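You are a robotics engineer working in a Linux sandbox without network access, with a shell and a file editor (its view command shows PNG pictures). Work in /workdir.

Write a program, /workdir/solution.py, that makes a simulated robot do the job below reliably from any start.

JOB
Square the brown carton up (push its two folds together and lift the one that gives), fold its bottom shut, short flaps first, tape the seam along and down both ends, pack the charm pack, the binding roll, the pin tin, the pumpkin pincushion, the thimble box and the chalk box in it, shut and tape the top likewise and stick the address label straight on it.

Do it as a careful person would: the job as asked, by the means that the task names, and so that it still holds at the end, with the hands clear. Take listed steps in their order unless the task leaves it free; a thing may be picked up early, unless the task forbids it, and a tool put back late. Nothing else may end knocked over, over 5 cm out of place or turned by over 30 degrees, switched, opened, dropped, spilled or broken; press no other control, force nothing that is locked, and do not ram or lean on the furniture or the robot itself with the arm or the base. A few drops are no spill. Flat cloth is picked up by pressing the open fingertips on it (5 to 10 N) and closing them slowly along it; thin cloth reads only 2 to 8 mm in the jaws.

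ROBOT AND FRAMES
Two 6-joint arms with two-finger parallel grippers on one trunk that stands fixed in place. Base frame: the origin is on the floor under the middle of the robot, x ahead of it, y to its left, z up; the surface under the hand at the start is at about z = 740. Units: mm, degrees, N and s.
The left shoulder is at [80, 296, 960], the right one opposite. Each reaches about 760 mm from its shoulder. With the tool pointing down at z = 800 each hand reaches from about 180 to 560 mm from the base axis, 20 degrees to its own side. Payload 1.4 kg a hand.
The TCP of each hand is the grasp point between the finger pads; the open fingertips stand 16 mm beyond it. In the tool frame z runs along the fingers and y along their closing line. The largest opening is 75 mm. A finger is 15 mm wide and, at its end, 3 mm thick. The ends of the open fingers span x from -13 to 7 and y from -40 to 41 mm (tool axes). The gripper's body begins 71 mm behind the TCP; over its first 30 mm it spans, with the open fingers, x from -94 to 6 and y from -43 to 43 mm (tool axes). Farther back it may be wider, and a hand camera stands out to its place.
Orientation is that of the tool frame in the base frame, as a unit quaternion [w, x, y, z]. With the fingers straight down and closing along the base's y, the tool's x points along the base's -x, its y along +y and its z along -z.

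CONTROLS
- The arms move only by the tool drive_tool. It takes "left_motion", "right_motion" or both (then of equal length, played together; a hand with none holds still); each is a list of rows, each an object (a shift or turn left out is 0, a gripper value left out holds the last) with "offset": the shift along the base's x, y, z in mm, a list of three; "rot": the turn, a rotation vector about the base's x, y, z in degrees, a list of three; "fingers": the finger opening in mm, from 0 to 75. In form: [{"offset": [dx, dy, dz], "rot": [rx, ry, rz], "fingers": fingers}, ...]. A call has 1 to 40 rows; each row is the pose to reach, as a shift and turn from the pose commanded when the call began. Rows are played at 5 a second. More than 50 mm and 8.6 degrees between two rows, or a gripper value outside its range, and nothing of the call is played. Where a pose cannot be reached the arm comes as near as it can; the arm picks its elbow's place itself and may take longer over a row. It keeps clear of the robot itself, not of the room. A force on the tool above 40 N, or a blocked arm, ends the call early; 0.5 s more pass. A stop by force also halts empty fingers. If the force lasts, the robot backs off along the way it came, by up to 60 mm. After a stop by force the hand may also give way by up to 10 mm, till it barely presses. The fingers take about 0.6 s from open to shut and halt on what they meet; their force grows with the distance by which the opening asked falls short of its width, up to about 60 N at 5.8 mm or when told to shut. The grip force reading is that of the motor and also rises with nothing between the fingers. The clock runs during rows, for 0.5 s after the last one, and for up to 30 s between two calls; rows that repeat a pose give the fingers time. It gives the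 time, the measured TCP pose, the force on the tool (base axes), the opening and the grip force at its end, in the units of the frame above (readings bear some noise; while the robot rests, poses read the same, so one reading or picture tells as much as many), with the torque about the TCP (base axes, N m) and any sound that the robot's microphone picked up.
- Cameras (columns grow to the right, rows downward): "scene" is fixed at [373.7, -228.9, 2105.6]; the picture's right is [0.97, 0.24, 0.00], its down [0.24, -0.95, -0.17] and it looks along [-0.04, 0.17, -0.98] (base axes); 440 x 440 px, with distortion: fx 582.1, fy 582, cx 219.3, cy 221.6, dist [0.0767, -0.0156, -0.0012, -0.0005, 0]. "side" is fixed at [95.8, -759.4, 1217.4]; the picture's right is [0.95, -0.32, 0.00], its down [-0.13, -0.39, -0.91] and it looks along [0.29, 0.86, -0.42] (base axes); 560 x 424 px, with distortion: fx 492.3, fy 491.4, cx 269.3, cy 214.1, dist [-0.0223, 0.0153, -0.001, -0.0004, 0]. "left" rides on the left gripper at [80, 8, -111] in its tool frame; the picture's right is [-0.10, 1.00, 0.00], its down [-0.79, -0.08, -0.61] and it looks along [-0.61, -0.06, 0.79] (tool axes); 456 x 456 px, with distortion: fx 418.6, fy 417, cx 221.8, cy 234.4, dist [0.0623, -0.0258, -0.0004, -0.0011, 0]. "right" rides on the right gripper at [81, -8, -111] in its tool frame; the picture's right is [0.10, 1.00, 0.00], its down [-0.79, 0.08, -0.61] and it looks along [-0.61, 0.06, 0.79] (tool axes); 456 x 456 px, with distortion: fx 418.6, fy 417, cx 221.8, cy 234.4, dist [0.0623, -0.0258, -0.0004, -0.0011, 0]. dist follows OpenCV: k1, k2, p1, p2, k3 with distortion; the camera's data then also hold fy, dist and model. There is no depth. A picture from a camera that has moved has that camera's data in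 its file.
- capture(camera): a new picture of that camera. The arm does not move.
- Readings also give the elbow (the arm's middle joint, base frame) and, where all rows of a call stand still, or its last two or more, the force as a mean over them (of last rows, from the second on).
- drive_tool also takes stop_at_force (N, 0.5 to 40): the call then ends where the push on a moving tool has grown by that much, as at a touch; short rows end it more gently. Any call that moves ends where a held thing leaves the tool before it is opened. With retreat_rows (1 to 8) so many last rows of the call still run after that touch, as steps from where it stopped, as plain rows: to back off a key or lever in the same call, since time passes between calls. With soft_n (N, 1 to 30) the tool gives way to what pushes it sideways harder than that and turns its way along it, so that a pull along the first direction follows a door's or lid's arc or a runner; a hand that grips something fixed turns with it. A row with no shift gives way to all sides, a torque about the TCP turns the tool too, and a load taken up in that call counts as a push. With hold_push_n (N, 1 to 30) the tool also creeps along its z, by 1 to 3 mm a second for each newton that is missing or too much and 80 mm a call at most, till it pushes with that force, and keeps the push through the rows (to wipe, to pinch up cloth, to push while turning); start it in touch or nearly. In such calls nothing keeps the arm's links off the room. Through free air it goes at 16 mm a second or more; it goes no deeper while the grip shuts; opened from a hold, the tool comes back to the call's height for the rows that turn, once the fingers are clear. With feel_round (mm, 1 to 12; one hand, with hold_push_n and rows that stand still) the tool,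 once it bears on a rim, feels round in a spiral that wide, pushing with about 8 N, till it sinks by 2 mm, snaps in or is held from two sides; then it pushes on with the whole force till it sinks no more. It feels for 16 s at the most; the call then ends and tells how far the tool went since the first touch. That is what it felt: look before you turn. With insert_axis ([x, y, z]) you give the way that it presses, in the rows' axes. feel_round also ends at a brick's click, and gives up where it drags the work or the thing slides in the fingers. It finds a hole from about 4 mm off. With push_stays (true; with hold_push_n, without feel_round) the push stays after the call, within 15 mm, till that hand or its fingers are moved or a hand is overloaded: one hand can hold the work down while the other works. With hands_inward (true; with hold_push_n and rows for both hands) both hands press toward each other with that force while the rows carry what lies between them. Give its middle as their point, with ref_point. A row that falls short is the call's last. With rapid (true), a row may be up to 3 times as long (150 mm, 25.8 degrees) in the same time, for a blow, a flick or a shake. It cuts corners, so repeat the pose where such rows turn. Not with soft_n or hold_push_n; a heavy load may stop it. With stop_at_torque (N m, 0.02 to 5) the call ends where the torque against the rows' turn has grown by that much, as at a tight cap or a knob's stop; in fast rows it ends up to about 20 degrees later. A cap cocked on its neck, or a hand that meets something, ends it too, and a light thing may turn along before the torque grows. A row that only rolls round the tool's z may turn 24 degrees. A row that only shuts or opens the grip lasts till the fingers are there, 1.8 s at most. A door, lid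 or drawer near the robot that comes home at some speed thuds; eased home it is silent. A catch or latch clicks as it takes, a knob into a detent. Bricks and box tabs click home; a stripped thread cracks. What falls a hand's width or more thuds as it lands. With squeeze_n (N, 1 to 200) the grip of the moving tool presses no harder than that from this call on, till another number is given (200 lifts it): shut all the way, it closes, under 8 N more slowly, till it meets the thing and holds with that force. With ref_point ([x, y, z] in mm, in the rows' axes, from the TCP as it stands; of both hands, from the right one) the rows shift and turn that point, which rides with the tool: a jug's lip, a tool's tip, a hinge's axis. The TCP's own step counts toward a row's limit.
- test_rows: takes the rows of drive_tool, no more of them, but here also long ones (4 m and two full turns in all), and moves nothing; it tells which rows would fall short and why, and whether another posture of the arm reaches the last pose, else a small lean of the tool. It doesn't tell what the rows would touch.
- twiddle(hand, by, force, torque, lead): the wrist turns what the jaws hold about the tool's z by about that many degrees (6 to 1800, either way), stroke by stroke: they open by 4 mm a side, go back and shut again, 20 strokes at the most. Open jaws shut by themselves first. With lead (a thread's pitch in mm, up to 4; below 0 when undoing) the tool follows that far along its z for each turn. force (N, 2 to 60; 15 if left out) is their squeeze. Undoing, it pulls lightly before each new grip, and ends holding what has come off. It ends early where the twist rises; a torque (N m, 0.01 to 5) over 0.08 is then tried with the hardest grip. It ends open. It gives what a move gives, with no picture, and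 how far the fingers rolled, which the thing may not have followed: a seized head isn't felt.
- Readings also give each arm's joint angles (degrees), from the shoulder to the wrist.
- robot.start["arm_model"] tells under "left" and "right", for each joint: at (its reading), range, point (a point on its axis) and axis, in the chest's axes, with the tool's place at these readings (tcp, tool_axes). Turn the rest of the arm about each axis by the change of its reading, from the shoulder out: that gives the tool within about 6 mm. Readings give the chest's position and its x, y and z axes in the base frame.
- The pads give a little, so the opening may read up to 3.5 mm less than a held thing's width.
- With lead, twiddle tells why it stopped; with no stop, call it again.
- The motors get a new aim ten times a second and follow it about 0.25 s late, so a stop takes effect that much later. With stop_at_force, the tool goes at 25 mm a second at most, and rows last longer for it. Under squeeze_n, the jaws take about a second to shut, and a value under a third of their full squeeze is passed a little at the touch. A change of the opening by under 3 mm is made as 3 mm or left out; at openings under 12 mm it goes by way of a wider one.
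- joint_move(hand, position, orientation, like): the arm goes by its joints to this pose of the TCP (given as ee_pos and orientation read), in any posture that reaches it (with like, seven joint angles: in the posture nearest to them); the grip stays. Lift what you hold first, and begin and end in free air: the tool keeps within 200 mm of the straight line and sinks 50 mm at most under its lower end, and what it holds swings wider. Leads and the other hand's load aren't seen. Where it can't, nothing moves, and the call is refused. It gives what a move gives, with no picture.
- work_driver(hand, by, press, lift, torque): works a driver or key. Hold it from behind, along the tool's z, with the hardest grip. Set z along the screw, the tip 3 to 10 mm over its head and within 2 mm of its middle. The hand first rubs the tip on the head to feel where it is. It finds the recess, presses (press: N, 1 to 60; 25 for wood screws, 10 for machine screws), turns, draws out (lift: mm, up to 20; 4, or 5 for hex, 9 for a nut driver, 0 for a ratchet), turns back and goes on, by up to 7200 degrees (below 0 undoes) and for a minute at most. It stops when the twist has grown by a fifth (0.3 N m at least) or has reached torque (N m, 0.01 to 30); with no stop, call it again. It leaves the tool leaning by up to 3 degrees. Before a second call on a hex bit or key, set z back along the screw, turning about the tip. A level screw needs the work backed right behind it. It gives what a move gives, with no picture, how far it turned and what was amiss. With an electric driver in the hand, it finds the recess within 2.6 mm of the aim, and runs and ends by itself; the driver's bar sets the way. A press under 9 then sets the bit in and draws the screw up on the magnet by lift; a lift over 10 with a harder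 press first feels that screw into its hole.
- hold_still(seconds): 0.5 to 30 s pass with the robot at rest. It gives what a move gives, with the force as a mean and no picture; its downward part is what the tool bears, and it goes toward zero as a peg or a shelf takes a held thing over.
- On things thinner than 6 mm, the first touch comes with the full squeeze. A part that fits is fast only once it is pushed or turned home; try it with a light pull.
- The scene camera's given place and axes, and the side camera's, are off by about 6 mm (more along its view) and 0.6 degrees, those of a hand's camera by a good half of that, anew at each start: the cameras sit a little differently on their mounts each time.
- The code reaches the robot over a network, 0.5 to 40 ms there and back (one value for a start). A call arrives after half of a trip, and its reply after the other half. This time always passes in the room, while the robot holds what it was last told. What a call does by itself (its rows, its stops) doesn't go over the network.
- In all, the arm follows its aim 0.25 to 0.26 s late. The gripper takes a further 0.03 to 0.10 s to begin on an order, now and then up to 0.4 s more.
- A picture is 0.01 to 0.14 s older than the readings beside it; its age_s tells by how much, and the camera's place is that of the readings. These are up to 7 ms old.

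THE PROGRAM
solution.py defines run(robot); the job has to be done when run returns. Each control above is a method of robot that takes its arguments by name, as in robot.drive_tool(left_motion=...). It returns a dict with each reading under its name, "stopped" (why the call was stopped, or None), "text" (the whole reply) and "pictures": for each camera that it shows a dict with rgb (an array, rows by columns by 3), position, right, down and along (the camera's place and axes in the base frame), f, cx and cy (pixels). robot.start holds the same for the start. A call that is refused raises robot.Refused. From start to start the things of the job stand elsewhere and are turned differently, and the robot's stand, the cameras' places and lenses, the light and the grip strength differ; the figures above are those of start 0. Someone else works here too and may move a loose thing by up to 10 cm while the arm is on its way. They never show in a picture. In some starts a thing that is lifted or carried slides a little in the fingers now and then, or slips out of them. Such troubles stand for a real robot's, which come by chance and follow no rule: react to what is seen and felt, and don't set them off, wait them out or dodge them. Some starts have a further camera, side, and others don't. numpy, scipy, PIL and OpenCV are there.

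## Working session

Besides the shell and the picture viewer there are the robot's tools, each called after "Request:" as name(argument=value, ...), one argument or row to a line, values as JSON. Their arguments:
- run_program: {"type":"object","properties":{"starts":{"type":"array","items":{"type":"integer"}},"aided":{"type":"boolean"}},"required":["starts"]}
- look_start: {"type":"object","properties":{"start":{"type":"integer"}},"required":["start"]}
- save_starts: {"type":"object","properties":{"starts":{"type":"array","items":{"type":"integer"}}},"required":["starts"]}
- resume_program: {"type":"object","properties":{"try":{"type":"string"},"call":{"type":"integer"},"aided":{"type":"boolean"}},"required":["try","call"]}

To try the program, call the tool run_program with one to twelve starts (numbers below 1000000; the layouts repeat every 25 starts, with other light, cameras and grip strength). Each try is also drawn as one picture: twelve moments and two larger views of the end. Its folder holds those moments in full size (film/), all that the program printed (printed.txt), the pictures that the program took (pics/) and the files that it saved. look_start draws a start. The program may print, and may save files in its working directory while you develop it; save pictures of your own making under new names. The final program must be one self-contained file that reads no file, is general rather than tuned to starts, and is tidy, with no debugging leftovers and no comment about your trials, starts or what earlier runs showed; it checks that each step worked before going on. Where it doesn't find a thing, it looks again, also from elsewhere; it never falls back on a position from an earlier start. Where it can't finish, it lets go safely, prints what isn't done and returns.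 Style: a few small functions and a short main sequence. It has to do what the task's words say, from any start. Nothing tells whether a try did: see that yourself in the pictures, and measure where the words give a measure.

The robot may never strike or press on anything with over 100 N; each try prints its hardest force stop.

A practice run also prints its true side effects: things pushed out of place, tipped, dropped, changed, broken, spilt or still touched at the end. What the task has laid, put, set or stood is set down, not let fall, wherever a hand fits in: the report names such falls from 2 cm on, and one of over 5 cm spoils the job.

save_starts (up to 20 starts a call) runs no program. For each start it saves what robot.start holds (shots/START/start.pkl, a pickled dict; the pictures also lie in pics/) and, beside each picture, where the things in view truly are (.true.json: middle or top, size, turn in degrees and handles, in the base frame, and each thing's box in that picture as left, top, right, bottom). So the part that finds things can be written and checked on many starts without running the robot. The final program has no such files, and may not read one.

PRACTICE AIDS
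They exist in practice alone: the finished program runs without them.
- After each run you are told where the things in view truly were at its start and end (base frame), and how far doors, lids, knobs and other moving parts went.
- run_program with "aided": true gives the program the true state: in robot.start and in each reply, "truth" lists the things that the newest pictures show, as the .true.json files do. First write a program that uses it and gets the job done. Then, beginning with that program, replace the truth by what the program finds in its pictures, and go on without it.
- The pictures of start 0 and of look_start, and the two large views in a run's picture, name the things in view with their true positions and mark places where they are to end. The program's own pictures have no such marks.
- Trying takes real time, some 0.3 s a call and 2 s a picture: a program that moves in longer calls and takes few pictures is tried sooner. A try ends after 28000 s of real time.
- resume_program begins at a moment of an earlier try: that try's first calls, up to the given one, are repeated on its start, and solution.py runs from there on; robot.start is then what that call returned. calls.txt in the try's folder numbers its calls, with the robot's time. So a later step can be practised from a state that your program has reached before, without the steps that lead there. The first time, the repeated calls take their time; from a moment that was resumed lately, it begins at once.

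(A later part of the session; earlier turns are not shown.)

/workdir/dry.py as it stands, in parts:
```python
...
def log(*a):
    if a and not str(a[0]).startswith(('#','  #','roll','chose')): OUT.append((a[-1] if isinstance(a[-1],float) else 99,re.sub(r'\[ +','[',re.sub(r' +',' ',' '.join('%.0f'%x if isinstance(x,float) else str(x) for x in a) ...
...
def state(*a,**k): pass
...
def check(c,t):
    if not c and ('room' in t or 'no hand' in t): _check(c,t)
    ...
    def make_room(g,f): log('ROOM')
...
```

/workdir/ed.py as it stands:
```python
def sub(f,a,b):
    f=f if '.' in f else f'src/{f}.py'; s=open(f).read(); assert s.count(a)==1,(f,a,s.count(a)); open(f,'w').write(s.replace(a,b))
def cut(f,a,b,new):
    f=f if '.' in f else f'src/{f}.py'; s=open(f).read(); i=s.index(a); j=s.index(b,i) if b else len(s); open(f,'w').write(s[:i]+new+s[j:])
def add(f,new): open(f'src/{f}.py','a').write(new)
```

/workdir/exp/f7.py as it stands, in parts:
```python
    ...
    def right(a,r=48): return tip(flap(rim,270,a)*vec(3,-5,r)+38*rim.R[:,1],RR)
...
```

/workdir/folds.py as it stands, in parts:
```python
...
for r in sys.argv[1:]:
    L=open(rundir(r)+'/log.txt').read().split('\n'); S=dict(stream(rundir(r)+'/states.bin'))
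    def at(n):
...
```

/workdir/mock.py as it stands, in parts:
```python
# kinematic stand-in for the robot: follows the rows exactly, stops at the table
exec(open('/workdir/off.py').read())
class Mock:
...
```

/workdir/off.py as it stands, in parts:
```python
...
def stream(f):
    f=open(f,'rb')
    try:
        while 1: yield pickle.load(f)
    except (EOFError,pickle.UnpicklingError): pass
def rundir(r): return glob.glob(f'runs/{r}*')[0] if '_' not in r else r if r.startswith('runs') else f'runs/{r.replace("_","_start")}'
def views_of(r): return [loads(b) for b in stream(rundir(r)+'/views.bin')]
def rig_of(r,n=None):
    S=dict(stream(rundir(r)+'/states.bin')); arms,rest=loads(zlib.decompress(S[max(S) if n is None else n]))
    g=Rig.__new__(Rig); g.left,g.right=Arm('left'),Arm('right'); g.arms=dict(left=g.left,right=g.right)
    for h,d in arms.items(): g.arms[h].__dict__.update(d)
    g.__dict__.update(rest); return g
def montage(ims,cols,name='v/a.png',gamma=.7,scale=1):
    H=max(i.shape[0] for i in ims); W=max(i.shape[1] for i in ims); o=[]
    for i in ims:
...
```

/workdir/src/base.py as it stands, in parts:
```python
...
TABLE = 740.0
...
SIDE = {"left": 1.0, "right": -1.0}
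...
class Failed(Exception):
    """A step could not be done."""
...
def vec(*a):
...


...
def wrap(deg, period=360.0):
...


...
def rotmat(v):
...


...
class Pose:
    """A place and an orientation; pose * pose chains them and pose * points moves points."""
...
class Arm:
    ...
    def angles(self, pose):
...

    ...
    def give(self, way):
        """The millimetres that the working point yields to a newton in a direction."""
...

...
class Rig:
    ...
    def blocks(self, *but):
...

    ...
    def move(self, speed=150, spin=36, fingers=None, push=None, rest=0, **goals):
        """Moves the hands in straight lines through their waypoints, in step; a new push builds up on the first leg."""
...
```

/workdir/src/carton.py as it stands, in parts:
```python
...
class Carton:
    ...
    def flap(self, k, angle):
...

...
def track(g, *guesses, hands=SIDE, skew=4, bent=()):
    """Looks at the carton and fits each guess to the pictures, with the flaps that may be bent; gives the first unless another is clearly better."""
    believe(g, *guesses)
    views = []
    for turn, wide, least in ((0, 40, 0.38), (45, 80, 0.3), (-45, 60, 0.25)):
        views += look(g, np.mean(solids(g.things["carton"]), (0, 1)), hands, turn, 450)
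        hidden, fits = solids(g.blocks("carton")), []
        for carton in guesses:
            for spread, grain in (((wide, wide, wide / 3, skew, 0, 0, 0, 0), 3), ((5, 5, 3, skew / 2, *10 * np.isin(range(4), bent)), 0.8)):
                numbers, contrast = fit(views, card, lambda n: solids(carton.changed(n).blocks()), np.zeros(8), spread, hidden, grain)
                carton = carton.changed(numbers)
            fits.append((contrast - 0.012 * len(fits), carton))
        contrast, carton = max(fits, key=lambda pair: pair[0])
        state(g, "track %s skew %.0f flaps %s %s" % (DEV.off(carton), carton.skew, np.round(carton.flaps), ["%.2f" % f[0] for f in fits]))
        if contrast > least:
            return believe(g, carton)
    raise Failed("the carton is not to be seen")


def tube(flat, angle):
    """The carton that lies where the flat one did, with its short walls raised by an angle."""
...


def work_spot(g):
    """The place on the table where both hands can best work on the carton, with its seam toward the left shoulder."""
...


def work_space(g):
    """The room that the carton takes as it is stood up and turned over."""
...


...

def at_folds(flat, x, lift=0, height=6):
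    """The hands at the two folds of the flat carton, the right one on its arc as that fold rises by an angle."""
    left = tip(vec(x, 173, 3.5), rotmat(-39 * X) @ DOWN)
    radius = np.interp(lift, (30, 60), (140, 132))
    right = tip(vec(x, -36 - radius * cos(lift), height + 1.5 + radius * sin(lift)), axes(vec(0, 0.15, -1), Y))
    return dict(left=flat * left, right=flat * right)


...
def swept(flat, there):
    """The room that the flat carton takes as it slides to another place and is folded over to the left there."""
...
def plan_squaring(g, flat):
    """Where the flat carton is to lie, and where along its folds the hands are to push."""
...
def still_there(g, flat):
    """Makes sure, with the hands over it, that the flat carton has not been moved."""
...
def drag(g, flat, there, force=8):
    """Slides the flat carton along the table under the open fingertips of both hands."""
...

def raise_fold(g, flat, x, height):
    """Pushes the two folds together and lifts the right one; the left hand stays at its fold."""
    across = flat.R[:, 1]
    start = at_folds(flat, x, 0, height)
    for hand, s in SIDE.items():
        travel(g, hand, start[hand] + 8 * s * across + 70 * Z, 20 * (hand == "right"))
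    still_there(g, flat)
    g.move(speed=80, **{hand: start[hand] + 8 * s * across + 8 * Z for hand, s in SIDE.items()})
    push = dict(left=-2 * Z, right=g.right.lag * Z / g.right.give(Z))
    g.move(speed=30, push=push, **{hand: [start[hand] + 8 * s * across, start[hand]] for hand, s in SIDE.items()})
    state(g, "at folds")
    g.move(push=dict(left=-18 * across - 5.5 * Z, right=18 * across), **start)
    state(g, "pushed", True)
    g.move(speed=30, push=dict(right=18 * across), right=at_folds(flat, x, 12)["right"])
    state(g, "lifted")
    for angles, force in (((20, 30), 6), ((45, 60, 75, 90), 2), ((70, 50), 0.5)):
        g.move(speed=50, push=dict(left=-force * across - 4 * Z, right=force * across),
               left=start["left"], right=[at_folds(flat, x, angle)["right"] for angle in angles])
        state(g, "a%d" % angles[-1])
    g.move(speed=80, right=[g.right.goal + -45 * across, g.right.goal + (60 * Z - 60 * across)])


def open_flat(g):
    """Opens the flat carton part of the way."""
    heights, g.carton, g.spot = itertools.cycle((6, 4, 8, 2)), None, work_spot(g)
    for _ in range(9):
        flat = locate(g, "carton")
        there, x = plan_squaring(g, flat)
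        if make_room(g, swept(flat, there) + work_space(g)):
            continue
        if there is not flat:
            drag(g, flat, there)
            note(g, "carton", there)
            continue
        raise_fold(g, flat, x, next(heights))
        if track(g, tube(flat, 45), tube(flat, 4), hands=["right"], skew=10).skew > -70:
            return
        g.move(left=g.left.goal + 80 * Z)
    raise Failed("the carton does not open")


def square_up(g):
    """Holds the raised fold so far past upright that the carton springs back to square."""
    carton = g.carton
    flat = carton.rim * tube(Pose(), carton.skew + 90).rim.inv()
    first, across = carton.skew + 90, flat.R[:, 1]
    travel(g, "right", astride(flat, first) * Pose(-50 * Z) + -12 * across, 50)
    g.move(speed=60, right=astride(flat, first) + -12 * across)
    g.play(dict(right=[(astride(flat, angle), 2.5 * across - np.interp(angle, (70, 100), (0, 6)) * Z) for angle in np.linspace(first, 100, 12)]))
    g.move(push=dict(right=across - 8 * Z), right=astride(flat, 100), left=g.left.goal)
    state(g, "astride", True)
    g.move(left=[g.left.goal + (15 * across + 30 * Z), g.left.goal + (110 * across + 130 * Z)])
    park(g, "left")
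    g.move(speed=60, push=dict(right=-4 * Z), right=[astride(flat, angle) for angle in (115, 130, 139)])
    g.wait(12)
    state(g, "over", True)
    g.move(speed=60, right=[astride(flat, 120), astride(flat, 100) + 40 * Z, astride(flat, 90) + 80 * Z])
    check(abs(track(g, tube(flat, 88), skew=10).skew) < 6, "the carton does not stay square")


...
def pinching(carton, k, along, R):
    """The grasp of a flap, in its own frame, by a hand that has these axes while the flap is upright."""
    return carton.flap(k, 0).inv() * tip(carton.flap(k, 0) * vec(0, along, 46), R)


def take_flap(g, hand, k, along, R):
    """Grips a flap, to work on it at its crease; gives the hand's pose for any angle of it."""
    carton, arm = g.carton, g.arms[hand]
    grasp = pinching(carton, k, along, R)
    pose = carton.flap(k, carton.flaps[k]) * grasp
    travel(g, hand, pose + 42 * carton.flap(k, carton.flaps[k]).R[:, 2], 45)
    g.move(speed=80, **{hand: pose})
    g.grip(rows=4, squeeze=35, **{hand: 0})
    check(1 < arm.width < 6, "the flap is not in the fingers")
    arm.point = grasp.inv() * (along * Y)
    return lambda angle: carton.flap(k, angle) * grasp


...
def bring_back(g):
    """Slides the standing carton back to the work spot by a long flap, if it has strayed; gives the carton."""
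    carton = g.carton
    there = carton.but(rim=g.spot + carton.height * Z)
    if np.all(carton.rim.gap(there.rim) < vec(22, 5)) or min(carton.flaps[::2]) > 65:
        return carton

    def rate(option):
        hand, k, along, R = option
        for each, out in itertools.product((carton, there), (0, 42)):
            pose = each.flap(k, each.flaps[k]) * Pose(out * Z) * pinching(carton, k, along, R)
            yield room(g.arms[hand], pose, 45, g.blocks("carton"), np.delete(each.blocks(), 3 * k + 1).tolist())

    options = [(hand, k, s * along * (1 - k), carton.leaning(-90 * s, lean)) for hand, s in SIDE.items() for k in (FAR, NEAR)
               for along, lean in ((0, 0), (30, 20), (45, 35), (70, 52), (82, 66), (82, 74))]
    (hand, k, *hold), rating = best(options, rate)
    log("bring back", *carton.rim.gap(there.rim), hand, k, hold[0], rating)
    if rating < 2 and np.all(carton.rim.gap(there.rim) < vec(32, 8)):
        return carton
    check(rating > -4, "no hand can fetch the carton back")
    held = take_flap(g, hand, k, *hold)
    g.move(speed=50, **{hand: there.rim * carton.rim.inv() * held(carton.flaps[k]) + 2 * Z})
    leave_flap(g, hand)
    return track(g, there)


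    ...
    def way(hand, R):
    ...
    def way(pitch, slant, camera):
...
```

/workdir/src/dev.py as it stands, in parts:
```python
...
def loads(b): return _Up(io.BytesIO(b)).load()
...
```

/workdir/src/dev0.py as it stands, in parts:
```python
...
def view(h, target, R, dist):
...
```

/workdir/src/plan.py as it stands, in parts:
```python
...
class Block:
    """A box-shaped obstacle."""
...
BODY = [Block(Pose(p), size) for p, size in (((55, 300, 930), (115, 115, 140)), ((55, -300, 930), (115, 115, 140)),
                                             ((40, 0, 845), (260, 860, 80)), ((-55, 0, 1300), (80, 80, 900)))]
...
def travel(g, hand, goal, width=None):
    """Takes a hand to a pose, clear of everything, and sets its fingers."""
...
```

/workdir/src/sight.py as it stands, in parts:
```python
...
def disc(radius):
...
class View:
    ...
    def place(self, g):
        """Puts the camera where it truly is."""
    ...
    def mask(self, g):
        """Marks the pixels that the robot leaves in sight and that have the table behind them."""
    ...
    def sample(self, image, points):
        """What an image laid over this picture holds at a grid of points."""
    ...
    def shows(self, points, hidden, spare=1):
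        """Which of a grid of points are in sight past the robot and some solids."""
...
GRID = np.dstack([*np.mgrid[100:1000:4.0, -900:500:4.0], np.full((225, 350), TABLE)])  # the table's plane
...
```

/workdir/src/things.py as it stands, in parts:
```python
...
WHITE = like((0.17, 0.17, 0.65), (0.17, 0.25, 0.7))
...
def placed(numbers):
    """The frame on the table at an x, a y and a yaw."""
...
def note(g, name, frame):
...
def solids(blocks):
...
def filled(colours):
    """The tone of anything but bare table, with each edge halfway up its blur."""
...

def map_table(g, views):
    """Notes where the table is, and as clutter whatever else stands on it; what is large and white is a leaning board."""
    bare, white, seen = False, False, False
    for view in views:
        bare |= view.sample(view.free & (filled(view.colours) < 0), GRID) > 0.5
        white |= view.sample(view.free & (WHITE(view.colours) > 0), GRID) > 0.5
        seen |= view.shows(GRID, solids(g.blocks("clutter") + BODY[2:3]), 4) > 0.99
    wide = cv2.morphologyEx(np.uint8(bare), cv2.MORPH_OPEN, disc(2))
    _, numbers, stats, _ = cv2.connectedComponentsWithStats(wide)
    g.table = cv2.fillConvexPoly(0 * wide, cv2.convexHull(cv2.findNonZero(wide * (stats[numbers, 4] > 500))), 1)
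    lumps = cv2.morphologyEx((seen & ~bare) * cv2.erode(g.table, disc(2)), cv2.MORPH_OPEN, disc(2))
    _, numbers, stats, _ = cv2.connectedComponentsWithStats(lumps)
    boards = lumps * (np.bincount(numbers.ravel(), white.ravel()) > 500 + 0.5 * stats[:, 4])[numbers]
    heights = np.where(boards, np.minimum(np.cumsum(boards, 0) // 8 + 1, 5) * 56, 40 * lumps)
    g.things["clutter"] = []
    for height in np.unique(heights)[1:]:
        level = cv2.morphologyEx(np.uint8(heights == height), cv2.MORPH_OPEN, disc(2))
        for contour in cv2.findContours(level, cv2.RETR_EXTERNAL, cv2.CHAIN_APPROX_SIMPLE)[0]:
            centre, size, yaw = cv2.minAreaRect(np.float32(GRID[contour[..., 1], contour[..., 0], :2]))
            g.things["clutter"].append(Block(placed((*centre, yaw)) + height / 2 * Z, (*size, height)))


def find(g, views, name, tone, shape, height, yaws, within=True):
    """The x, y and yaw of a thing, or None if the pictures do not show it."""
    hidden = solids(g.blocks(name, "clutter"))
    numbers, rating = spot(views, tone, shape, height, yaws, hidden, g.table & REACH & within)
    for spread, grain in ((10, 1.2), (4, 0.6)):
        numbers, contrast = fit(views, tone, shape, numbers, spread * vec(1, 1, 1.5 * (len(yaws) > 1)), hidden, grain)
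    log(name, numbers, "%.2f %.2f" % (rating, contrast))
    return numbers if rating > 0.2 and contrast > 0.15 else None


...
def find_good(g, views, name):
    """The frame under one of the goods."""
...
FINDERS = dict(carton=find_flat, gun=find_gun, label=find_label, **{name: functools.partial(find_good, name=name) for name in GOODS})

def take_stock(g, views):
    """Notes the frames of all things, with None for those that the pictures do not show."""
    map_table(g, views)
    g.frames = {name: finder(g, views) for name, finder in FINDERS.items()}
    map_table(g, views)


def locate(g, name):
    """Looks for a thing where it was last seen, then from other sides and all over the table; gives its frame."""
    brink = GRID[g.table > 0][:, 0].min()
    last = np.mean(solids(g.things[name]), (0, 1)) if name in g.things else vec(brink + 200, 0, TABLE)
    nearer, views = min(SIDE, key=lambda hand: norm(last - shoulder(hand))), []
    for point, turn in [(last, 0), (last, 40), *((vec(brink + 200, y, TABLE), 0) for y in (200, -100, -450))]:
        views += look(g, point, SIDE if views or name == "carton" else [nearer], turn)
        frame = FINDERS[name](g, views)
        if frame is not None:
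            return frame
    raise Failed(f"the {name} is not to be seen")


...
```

```bash
cd /workdir && python3 - <<'E'
from ed import *
C='src/carton.py'; T='src/things.py'
sub(C,'contrast - 0.012 * len(fits)','contrast - 0.03 * len(fits)')
sub(C,'vec(0, along, 46), R)','vec(0, along, 46 + carton.flaps[k] / 8), R)')
sub(C,'travel(g, hand, pose + 42 * carton.flap(k, carton.flaps[k]).R[:, 2], 45)','travel(g, hand, pose * Pose(-45 * Z), 45 - carton.flaps[k] / 5)')
sub(C,'vec(22, 5)','vec(24, 8)')
sub(C,'vec(32, 8)','vec(34, 11)')
sub(C,'''(carton, there), (0, 42)):
            pose = each.flap(k, each.flaps[k]) * Pose(out * Z) * pinching(carton, k, along, R)
''','''(carton, there), (0, 45)):
            pose = each.flap(k, each.flaps[k]) * pinching(carton, k, along, R) * Pose(-out * Z)
''')
cut(C,'def raise_fold(','def square_up(','''def raise_fold(g, flat, x, height):
    """Pushes the two folds together and lifts the right one; tells whether it gives, and then the left hand stays at its fold."""
    across, start = flat.R[:, 1], at_folds(flat, x, 0, height)

    def squeeze(force, *angles):
        g.move(speed=45, push=dict(left=-force * across - (4 + force / 12) * Z, right=force * across),
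               left=start["left"], right=[at_folds(flat, x, angle, height)["right"] for angle in angles])
        state(g, "fold %d %.0f" % (angles[-1], g.right.lag @ across))
        return abs(g.right.lag @ across) < 14

    for hand, s in SIDE.items():
        travel(g, hand, start[hand] + 8 * s * across + 70 * Z, 20 * (hand == "right"))
    still_there(g, flat)
    g.move(speed=80, **{hand: start[hand] + 8 * s * across + 8 * Z for hand, s in SIDE.items()})
    push = dict(left=-2 * Z, right=g.right.lag * Z / g.right.give(Z))
    g.move(speed=30, push=push, **{hand: [start[hand] + 8 * s * across, start[hand]] for hand, s in SIDE.items()})
    if squeeze(6, 0) and squeeze(18, 0) and squeeze(18, 12):
        if squeeze(6, 20, 30, 45):
            squeeze(2, 60, 75, 90)
            squeeze(0.5, 70, 50)
            g.move(speed=80, right=[g.right.goal + -45 * across, g.right.goal + (60 * Z - 60 * across)])
            return True
        squeeze(6, 30, 12, 0)
    g.move(speed=80, **{hand: [start[hand] + 15 * s * across + lift * Z for lift in (5, 70)] for hand, s in SIDE.items()})
    g.left.idle = g.right.idle = True
    return False


def open_flat(g):
    """Opens the flat carton part of the way."""
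    heights, g.carton, g.spot = itertools.cycle((7, 9, 5, 11)), None, work_spot(g)
    for _ in range(10):
        flat = locate(g, "carton")
        there, x = plan_squaring(g, flat)
        if make_room(g, swept(flat, there) + work_space(g)):
            continue
        if there is not flat:
            drag(g, flat, there)
            note(g, "carton", there)
        elif raise_fold(g, flat, x, next(heights)):
            return check(track(g, tube(flat, 45), tube(flat, 4), hands=["right"], skew=10).skew > -70, "the carton falls flat again")
    raise Failed("the carton does not open")


''')
sub(C,'lift=0, height=6','lift=0, height=7')
cut(T,'''    boards = lumps *''','''def find(g''','''    g.things["clutter"], g.things["boards"] = [], []
    for number in range(1, len(stats)):
        lump = numbers == number
        board = white[lump].sum() > 500 + 0.5 * lump.sum()
        foot = cv2.morphologyEx(np.uint8(lump & (np.cumsum(lump, 0) < 8)), cv2.MORPH_OPEN, disc(2)) > 0 if board else lump
        centre, size, yaw = cv2.minAreaRect(np.float32(GRID[foot][:, :2]))
        if board:
            face = placed((*centre, wrap(yaw + 90 * np.argmin(size), 180))) * Pose(-min(size) / 2 * X, rotmat(30 * Y))
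            g.things["boards"].append(Block(face * Pose((30, 0, 150)), (64, max(size) + 6, 310)))
        else:
            g.things["clutter"].append(Block(placed((*centre, yaw)) + 20 * Z, (*size, 40)))


''')
E
./mk; cat > /tmp/b.py <<'E'
exec(open('/workdir/off.py').read())
ims=[]
for r in sorted(glob.glob('runs/09[45]_*/views.bin')):
    r=os.path.dirname(r); V=[loads(b) for b in itertools.islice(stream(r+'/views.bin'),17)]; n=int(re.search(r'STEP (\d+) open_flat',open(r+'/log.txt').read())[1]); g=rig_of(r,n)
    for v in V: v.place(g); v.mask(g)
    g.things.pop('boards',0); map_table(g,V)
    a=np.zeros((225,350,3),'uint8'); a[g.table>0]=(60,90,60)
    for nm,c in (('clutter',(200,200,200)),('boards',(255,255,0)),('label',(0,200,255)),('gun',(255,0,0)),('carton',(255,150,0))):
        for b in g.things[nm]: cv2.polylines(a,[cv2.convexHull(np.int32((b.corners-GRID[0,0])[:,1::-1]/4))],1,c)
    a=a[::-1,::-1].copy(); cv2.putText(a,r[-3:],(3,220),0,.5,(255,255,255)); ims.append(a)
montage(ims,5,gamma=1,scale=.8)
E
python3 /tmp/b.py; grep -n "clutter" src/*.py mock.py dry.py | cut -c1-150
```

```text
src/things.py:86:    """Notes where the table is, and as clutter whatever else stands on it; what is large and white is a leaning board."""
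src/things.py:91:        seen |= view.shows(GRID, solids(g.blocks("clutter") + BODY[2:3]), 4) > 0.99
src/things.py:97:    g.things["clutter"], g.things["boards"] = [], []
src/things.py:107:            g.things["clutter"].append(Block(placed((*centre, yaw)) + 20 * Z, (*size, 40)))
src/things.py:112:    hidden = solids(g.blocks(name, "clutter"))
src/things.py:141:    likely = likeness(views, dict(grey=50, white=50), 75, 50, solids(g.blocks("label", "clutter"))) > 0.75
src/things.py:152:    likely = likeness(views, mix, 16, 26, solids(g.blocks(*GOODS, "clutter"))) * (g.table & REACH)
src/things.py:186:            block, hidden = g.things[name][0], solids(g.blocks(name, "clutter"))
mock.py:35:      clutter=[Block(Pose((e+436+32*k,l-490,TABLE+28*(k+1))),(32,420,56*(k+1))) for k in range(5)]+[Block(Pose((e+204,l-945,TABLE+20)),(290
mock.py:41:        for b in bs: cv2.polylines(im,[cv2.convexHull(P(b.corners))],1,dict(clutter=(150,150,150),gun=(255,60,60),carton=(255,170,60),label
```

View /workdir/v/a.png

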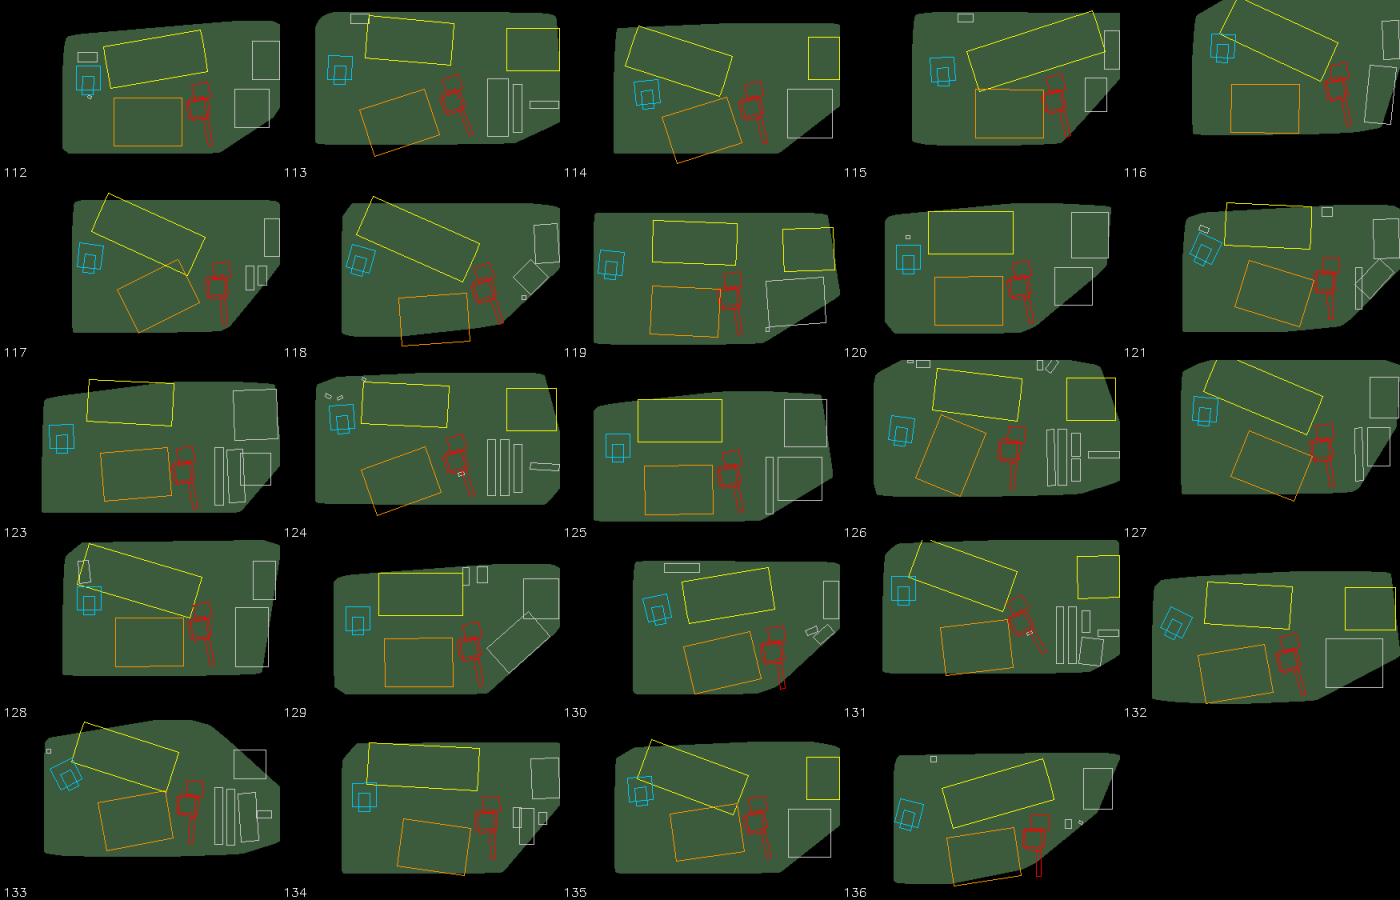

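```bash
cd /workdir && python3 - <<'E'
from ed import *
T='src/things.py'
cut(T,'def map_table(','def find(g','''def ever(views, tone):
    """The places on the table that some picture shows in a tone."""
    return np.any([view.sample(view.free & (tone(view.colours) > 0), GRID) > 0.5 for view in views], axis=0)


def patches(places):
    """The connected patches of a map, less its specks, the largest first."""
    count, numbers = cv2.connectedComponents(cv2.morphologyEx(np.uint8(places), cv2.MORPH_OPEN, disc(2)))
    return sorted((numbers == number for number in range(1, count)), key=np.sum, reverse=True)


def map_clutter(g, views, bare):
    """Notes whatever else stands on the table; what is large and white is a leaning board."""
    g.things["clutter"], g.things["boards"], white = [], [], ever(views, WHITE)
    seen = np.any([view.shows(GRID, solids(g.blocks() + BODY[2:3]), 4) > 0.99 for view in views], axis=0)
    for lump in patches(seen & ~bare & cv2.erode(g.table, disc(2))):
        board = white[lump].sum() > 500 + 0.5 * lump.sum()
        foot = patches(lump & (np.cumsum(lump, 0) < 8))[0] if board else lump
        centre, size, yaw = cv2.minAreaRect(np.float32(GRID[foot][:, :2]))
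        if board:
            face = placed((*centre, wrap(yaw + 90 * np.argmin(size), 180))) * Pose(-min(size) / 2 * X, rotmat(30 * Y))
            g.things["boards"].append(Block(face * Pose((31, 0, 150)), (64, max(size) + 6, 310)))
        else:
            g.things["clutter"].append(Block(placed((*centre, yaw)) + 20 * Z, (*size, 40)))


''')
cut(T,'def take_stock(','def locate(','''def take_stock(g, views):
    """Maps the table and notes the frames of all things, with None for those that the pictures do not show."""
    bare = ever(views, lambda colours: -filled(colours))
    wide = np.uint8(sum(patch for patch in patches(bare) if patch.sum() > 500))
    g.table = cv2.fillConvexPoly(wide, cv2.convexHull(cv2.findNonZero(wide)), 1)
    g.frames = {name: finder(g, views) for name, finder in FINDERS.items()}
    map_clutter(g, views, bare)


''')
s=open('mock.py').read()
s=s.replace("clutter=[Block(Pose((e+436+32*k,l-490,TABLE+28*(k+1))),(32,420,56*(k+1))) for k in range(5)]+[","boards=[Block(Pose((e+420,l-490,TABLE),rotmat(30*Y))*Pose((31,0,150)),(64,426,310))],clutter=[").replace("dict(clutter=(150,150,150),","dict(boards=(200,200,200),clutter=(150,150,150),")
open('mock.py','w').write(s)
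s=open('/tmp/b.py').read()
s=s.replace("g.things.pop('boards',0); map_table(g,V)","map_clutter(g,V,ever(V,lambda c:-filled(c)))").replace("scale=.8","scale=.6")
s+='''
def log(*a): print(*a)
for r,n,name in(('095_135',556,'thimble box'),('095_129',92,'chalk box')):
    V=views_of(r); g0=rig_of(r,65)
    for v in V[:17]: v.place(g0); v.mask(g0)
    map_clutter(g0,V[:17],ever(V[:17],lambda c:-filled(c)))
    g=rig_of(r,n-6); g.things['boards']=g0.things['boards']; g.things['clutter']=[]
    I=[k for k,v in enumerate(V[:-1]) if v.name=='scene' and n-8<v.n<n+45 and V[k+1].n==v.n+2]
    for i in I[:6]: find_good(g,V[i:i+2],name)
'''
open('/tmp/b.py','w').write(s)
E
./mk; python3 /tmp/b.py
```

```text
thimble box [ 608.2 -106.6   35.7] 0.37 0.76
thimble box [ 627.7 -128.9   58.2] 0.12 0.31
thimble box [ 616.2 -110.2   64.1] 0.33 0.71
thimble box [603.7 -99.9 104.6] 0.69 0.76
thimble box [ 605.5 -103.8   37.2] 0.26 0.77
chalk box [581.8 -56.5  11.4] 0.68 0.66
chalk box [582.3 -55.1  10.8] 0.72 0.58
chalk box [581.8 -56.   11.5] 0.68 0.65
chalk box [582.2 -55.3  11.1] 0.71 0.58
chalk box [581.5 -56.1  11.1] 0.68 0.65
```

View /workdir/v/a.png

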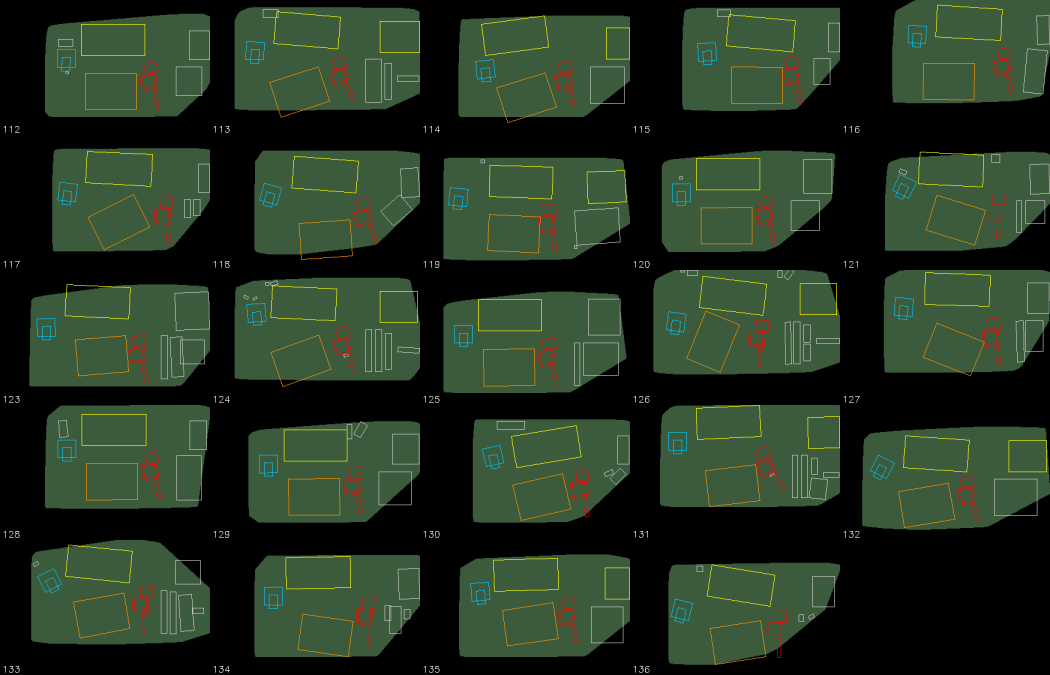

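```bash
cd /workdir && wc -l src/*.py && cat src/goods.py
```

```text
   342 src/base.py
   456 src/carton.py
    67 src/dev.py
    52 src/dev0.py
   277 src/goods.py
    79 src/main.py
   208 src/plan.py
   248 src/sight.py
   157 src/tape.py
   241 src/things.py
  2127 total


# ---------------------------------------------------------------- picking up and putting down

def over(pose):
    """Where a hand hovers before it comes down to a pose."""
    return pose + (70 * Z - 50 * (X + Y) * pose.R[:, 2])


def grasps(name, lean, askew=0):
    """Tool poses in a good's frame that hold it by its sides; a positive lean lowers the camera."""
    if name == "gun":
        return [Pose((-75, -17, 30), rotmat(-lean / 2 * Y) @ DOWN)]
    form, size, _ = GOODS[name]
    yaws = range(0, 360, 90 if form is CUBE else 20)
    height = 16 if form is PLUMP else size[2]
    return [upright(height * Z, yaw + askew) * Pose(R=rotmat(-lean * Y) @ DOWN) * Pose((4, 0, -8)) for yaw in yaws]


def thickness(name, grasp):
    """The width of a thing between the fingers."""
    return BULK[name][0][1][np.abs(grasp.R[:2, 1]).argmax()]


def opening(name, grasp):
    return min(75, thickness(name, grasp) + 22)


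def holds(arm, name, grasp):
    return abs(arm.width - thickness(name, grasp) + 2) < 9


def reaching(g, hand, name, frame, grasp, blocks=()):
    """Rates how a hand can take or leave a thing in a frame, with some further blocks in its way."""
    for pose in (frame * grasp, over(frame * grasp)):
        yield room(g.arms[hand], pose, opening(name, grasp), [*g.blocks(name), *blocks])


def takes(g, name, frame, blocks=()):
    """The ways to take a thing, each as a rating, a hand and a grasp."""
    for askew, lean, hand in itertools.product((0, -12, 12), range(0, 61, 10), SIDE):
        for grasp in grasps(name, lean, askew):
            yield min(18 - lean / 5 - abs(askew) / 3, 69 - thickness(name, grasp), *reaching(g, hand, name, frame, grasp, blocks)), hand, grasp


def approach(g, name, plan):
    """Brings a hand over a thing, until a look from there shows it still in its place; gives the plan for that place."""
    seen = None
    for _ in range(5):
        frame = g.frames[name] or locate(g, name)
        hand, grasp, *rest = plan(frame)
        park(g, OTHER[hand])
        travel(g, hand, over(frame * grasp), opening(name, grasp))
        if seen and seen.gap(frame)[0] < 15:
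            return hand, grasp, *rest
        seen, g.frames[name] = frame, FINDERS[name](g, [View(g, "scene"), View(g, hand)])
    raise Failed(f"the {name} does not stay where it is seen")


def pick(g, name, plan):
    """Lifts a thing; plan gives the hand, the grasp and anything else for the frame in which it lies."""
    squeeze, weight = (10, 0.4) if name in GOODS else (200, 4.3)
    for _ in range(4):
        hand, grasp, *rest = approach(g, name, plan)
        arm, pose = g.arms[hand], g.frames[name] * grasp
        g.homes.setdefault(name, g.frames[name])
        g.move(speed=80, **{hand: pose})
        if norm(arm.lag) < 10:
            g.grip(rows=5, squeeze=squeeze, **{hand: 0})
        state(g, "took " + name)
        if holds(arm, name, grasp):
            arm.load = weight, grasp.inv() * np.mean([centre for centre, _ in BULK[name]], 0)
            g.move(speed=80, **{hand: over(pose)})
        if holds(arm, name, grasp):
            del g.things[name]
            arm.carried, arm.held, arm.idle = (name, grasp), lining(bulk(name, grasp.inv())), True
            return hand, *rest
        let_go(g, hand, opening(name, grasp))
        g.move(**{hand: over(pose)})
        g.frames[name], arm.idle = None, True
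    raise Failed(f"the {name} cannot be picked up")


def let_go(g, hand, width):
    arm = g.arms[hand]
    arm.carried, arm.load, arm.held = None, (0.0, np.zeros(3)), np.zeros((0, 4))
    g.move(**{hand: arm.goal})
    g.grip(**{hand: width})


def put(g, hand, frame):
    """Sets what a hand carries down on the table."""
    name, grasp = g.arms[hand].carried
    travel(g, hand, over(frame * grasp))
    check(holds(g.arms[hand], name, grasp), f"the {name} has slipped out of the fingers")
    g.move(speed=70, **{hand: frame * grasp})
    let_go(g, hand, opening(name, grasp))
    note(g, name, frame)
    g.move(**{hand: over(frame * grasp)})
    g.arms[hand].idle = True


def shift(g, name, frames):
    """Moves a good to one of some frames, the best ones first."""
    def plan(frame):
        def rate(option):
            (number, there), (spare, hand, grasp) = option
            yield min(spare, 12 - 8 * number / len(frames))
            yield from reaching(g, hand, name, there, grasp)

        ((_, there), (_, hand, grasp)), rating = best(itertools.product(enumerate(frames), takes(g, name, frame)), rate)
        log("shift", name[:5], hand[0], np.round(there.p[:2]), rating)
        if rating < -3:
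            raise NoRoom(f"there is no room to move the {name}")
        return hand, grasp, there

    put(g, *pick(g, name, plan))


def likeliest(liking, yaws, count=12):
    """Frames at the places that are liked best, 24 mm apart."""
    order = np.argsort(-liking[::6, ::6], axis=None)[:count]
    return [upright(place, yaw) for place in GRID[::6, ::6].reshape(-1, 3)[order] for yaw in yaws]


def in_way(g, blocks):
    return [name for name in GOODS if name in g.things and apart(g.things[name], blocks) < 5]


def make_room(g, blocks):
    """Moves goods out of some blocks and from where the standing carton would bar them; tells whether there were any."""
    def handy(name, frame):
        return any(take[0] > 2 for take in takes(g, name, frame, [Block(g.spot + 87 * Z, (170, 230, 174))]))

    moved = False
    for name in sorted(set(GOODS) & set(g.things), key=lambda name: g.things[name][0].pose.p[0]):
        if name in in_way(g, blocks) or not handy(name, g.frames[name] or locate(g, name)):
            free = np.minimum(clearance(g, g.blocks(name) + blocks), away(g.spot.p) - 130)
            liking = 3 * np.minimum(free, 50) - np.abs(away(shoulder("left")) - 380) / 4 - away(shoulder("right")) / 10
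            frames = likeliest(liking - 500 * (clearance(g, blocks, brink=40) < 48), range(0, 360, 30), 20)
            with contextlib.suppress(NoRoom):
                shift(g, name, sorted(frames, key=lambda frame: not handy(name, frame)))
                moved = True
    return moved


# ---------------------------------------------------------------- packing

STOWAGE = {  # in the order of packing, each good's frame over the middle of the carton's underside
    "charm pack": upright((0, 66, 7), -90), "binding roll": upright((-39, 0, 7)),
    "pin tin": upright((-39, 0, 45)), "pumpkin pincushion": upright((6, 66, 31), -90),
    "thimble box": upright((14, -66, 7), 90), "chalk box": upright((14, -62, 39), 90)}


def packed(g, name):
    return g.carton is not None and g.carton.foot > 0 and (np.abs(g.carton.rim.inv() * g.frames[name].p)[:2] < (72, 102)).all()


def stowing(g, name):
    """A good's way down from the rim frame, as deep as the right hand fits into the carton, and the lean of the grasp for that."""
    def frames(drop, lean, turn, inset, tilt):
        frame = STOWAGE[name] * upright((inset, 0, drop - g.carton.height), turn)
        above = Pose(frame * vec(2, 0, 95 - frame.p[2]), rotmat(-tilt * Y) @ frame.R)
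        return [frame.toward(above, share) for share in (1, 0.6, 0.3, 0)]

    def rate(option):
        drop, lean, turn, inset, tilt = option
        yield 7 - drop / 3 - abs(turn) / 20 - abs(inset) / 8 + (lean - tilt) / 30
        grasp, way = grasps(name, lean)[0], [g.carton.rim * frame for frame in frames(*option)]
        yield from (room(g.right, frame * grasp, thickness(name, grasp) + 10, g.blocks(name)) for frame in way[::-1])
        yield apart(bulk(name, way[-1] + 10 * Z), g.things["carton"])

    option, rating = best(itertools.product(range(0, 41, 2), range(0, -16, -3), (0, -10, 10, -20, 20), (0, -2, 3, 6), (0, 15)), rate)
    log("stow", name[:5], *option, rating)
    check(rating > -3, f"there is no room for the {name} in the carton")
    return frames(*option), option[1]


def fetch(g, name, lean):
    """Picks a good up with the right hand leaning so; where it lies too far off for that, it is first moved nearer."""
    def rated(frame):
        options = [grasp for grasp in grasps(name, lean) if thickness(name, grasp) < 60]
        return best(options, lambda grasp: reaching(g, "right", name, frame, grasp))

    def plan(frame):
        grasp, rating = rated(frame)
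        check(rating > -3, f"there is no room to grasp the {name}")
        return "right", grasp

    for _ in range(3):
        if rated(g.frames[name] or locate(g, name))[1] > 2:
            break
        free = np.minimum(clearance(g, g.blocks(name), brink=4), clearance(g, g.things["carton"], brink=100) - 20)
        liking = 5 * np.minimum(free, 55) - np.maximum(away(shoulder("right")), 390) - away(g.frames[name].p) / 4
        shift(g, name, sorted(likeliest(liking, range(0, 360, 30), 40), key=lambda frame: -min(8, rated(frame)[1])))
    pick(g, name, plan)


def pack(g, name):
    """Sets a good down in its place in the carton."""
    if g.frames[name] and packed(g, name):
        return
    bring_back(g)
    way, lean = stowing(g, name)
    fetch(g, name, lean)
    rim, grasp = track(g, g.carton, hands=["left"], skew=0).rim, grasps(name, lean)[0]
    park(g, "left")
    travel(g, "right", rim * way[0] * grasp)
    g.move(speed=70, right=[rim * frame * grasp + -4 * Z for frame in way])
    state(g, "stowed %s" % np.round(g.right.lag), show=())
    check(holds(g.right, name, grasp) and g.right.lag[2] > -15, f"the {name} does not go into the carton")
    let_go(g, "right", thickness(name, grasp) + 10)
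    note(g, name, rim * STOWAGE[name] + -g.carton.height * Z)
    g.move(speed=100, right=[rim * frame * grasp for frame in way[::-1]])
    g.right.idle = True


# ---------------------------------------------------------------- the label

def see_label(g, frame, droop=0):
    """How the label lies in its plane, which is about that of a frame, or hangs down from the pinched end by an angle."""
    def shape(numbers):
        hanging = Pose(-30 * X, rotmat((droop + numbers[3]) * Y)) * Pose(30 * X)
        return [frame * hanging * upright((*numbers[:2], 0), numbers[2]) * part(CUBE, 0, (90, 56, 0.4))]

    numbers, contrast = fit(look(g, frame.p, ["right"]), WHITE, shape, np.zeros(4), (12, 12, 10, droop / 4))
    state(g, "label %s %.2f" % (numbers, contrast), show=("address label",))
    check(contrast > 0.25, "the label is not over the carton")
    return upright((*numbers[:2], 0), numbers[2])


def peel_label(g, place):
    """Peels the label off its feeder with the left hand and holds it over its place; gives the pinch, in its frame."""
    label = locate(g, "label") + 75 * Z
    pinches = [(turn, pitch, tip(-30 * X, rotmat(turn * Z) @ rotmat(pitch * Y) @ axes(X, camera * Y)))
               for turn in range(-60, 61, 10) for pitch in (18, 26, 34, 42) for camera in (-1, 1)]

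    def rate(option):
        turn, pitch, pinch = option
        yield 15 - (abs(turn) + abs(pitch - 26)) / 6
        yield from (room(g.left, frame * pinch, 20, g.blocks("label", "carton"), g.things["label"] + g.things["carton"]) for frame in (label, place + 8 * Z))

    (_, pitch, pinch), rating = best(pinches, rate)
    log("pinch", _, pitch, rating)
    check(rating > -3, "there is no room to take the label")
    travel(g, "left", label * pinch * Pose(-35 * Z), 24)
    g.move(speed=40, left=label * pinch)
    g.grip(rows=4, squeeze=15, left=0)
    g.move(speed=25, left=[label * Pose(shift) * pinch for shift in ((-10, 0, 15), (-20, 0, 70))])
    g.left.held = vec((0, 0, 45, 30), (0, 0, 75, 30))
    travel(g, "left", place * pinch + 75 * Z)
    g.left.held = np.zeros((0, 4))
    return see_label(g, place + 75 * Z, pitch + 4).inv() * pinch


def stick_label(g):
    """Lays the label lengthwise on the shut carton and presses it on."""
    carton = track(g, g.carton, skew=0)
    place = carton.rim * upright((-34, 40, 2), -90)

    def dab(x, y, height):
        return tip(place * vec(x, y, height), carton.leaning(20, 25))

    pinch = peel_label(g, place)
    g.move(speed=50, left=place * Pose(7 * Z, rotmat(-5 * Y)) * pinch)
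    travel(g, "right", dab(36, 0, 45), 0)
    for x, y in ((36, 0), (0, 0), (-34, 0), *itertools.product((-34, 0, 34), (-18, 18))):
        g.move(speed=80, right=[dab(x, y, 20), dab(x, y, 1)])
        g.move(push=dict(right=-8 * Z), right=dab(x, y, 1))
        if not g.left.idle:
            state(g, "dab", True, show=("address label",))
            g.grip(left=8)
            g.move(speed=30, left=g.left.goal + place.R @ (-45, 0, 5))
            park(g, "left")
        g.move(speed=80, right=[dab(x, y, 1), dab(x, y, 20)])
    far, askew = see_label(g, track(g, carton, skew=0).rim * carton.rim.inv() * place).gap(Pose())
    check(far < 25 and askew < 6, "the label does not lie straight on the carton")
```

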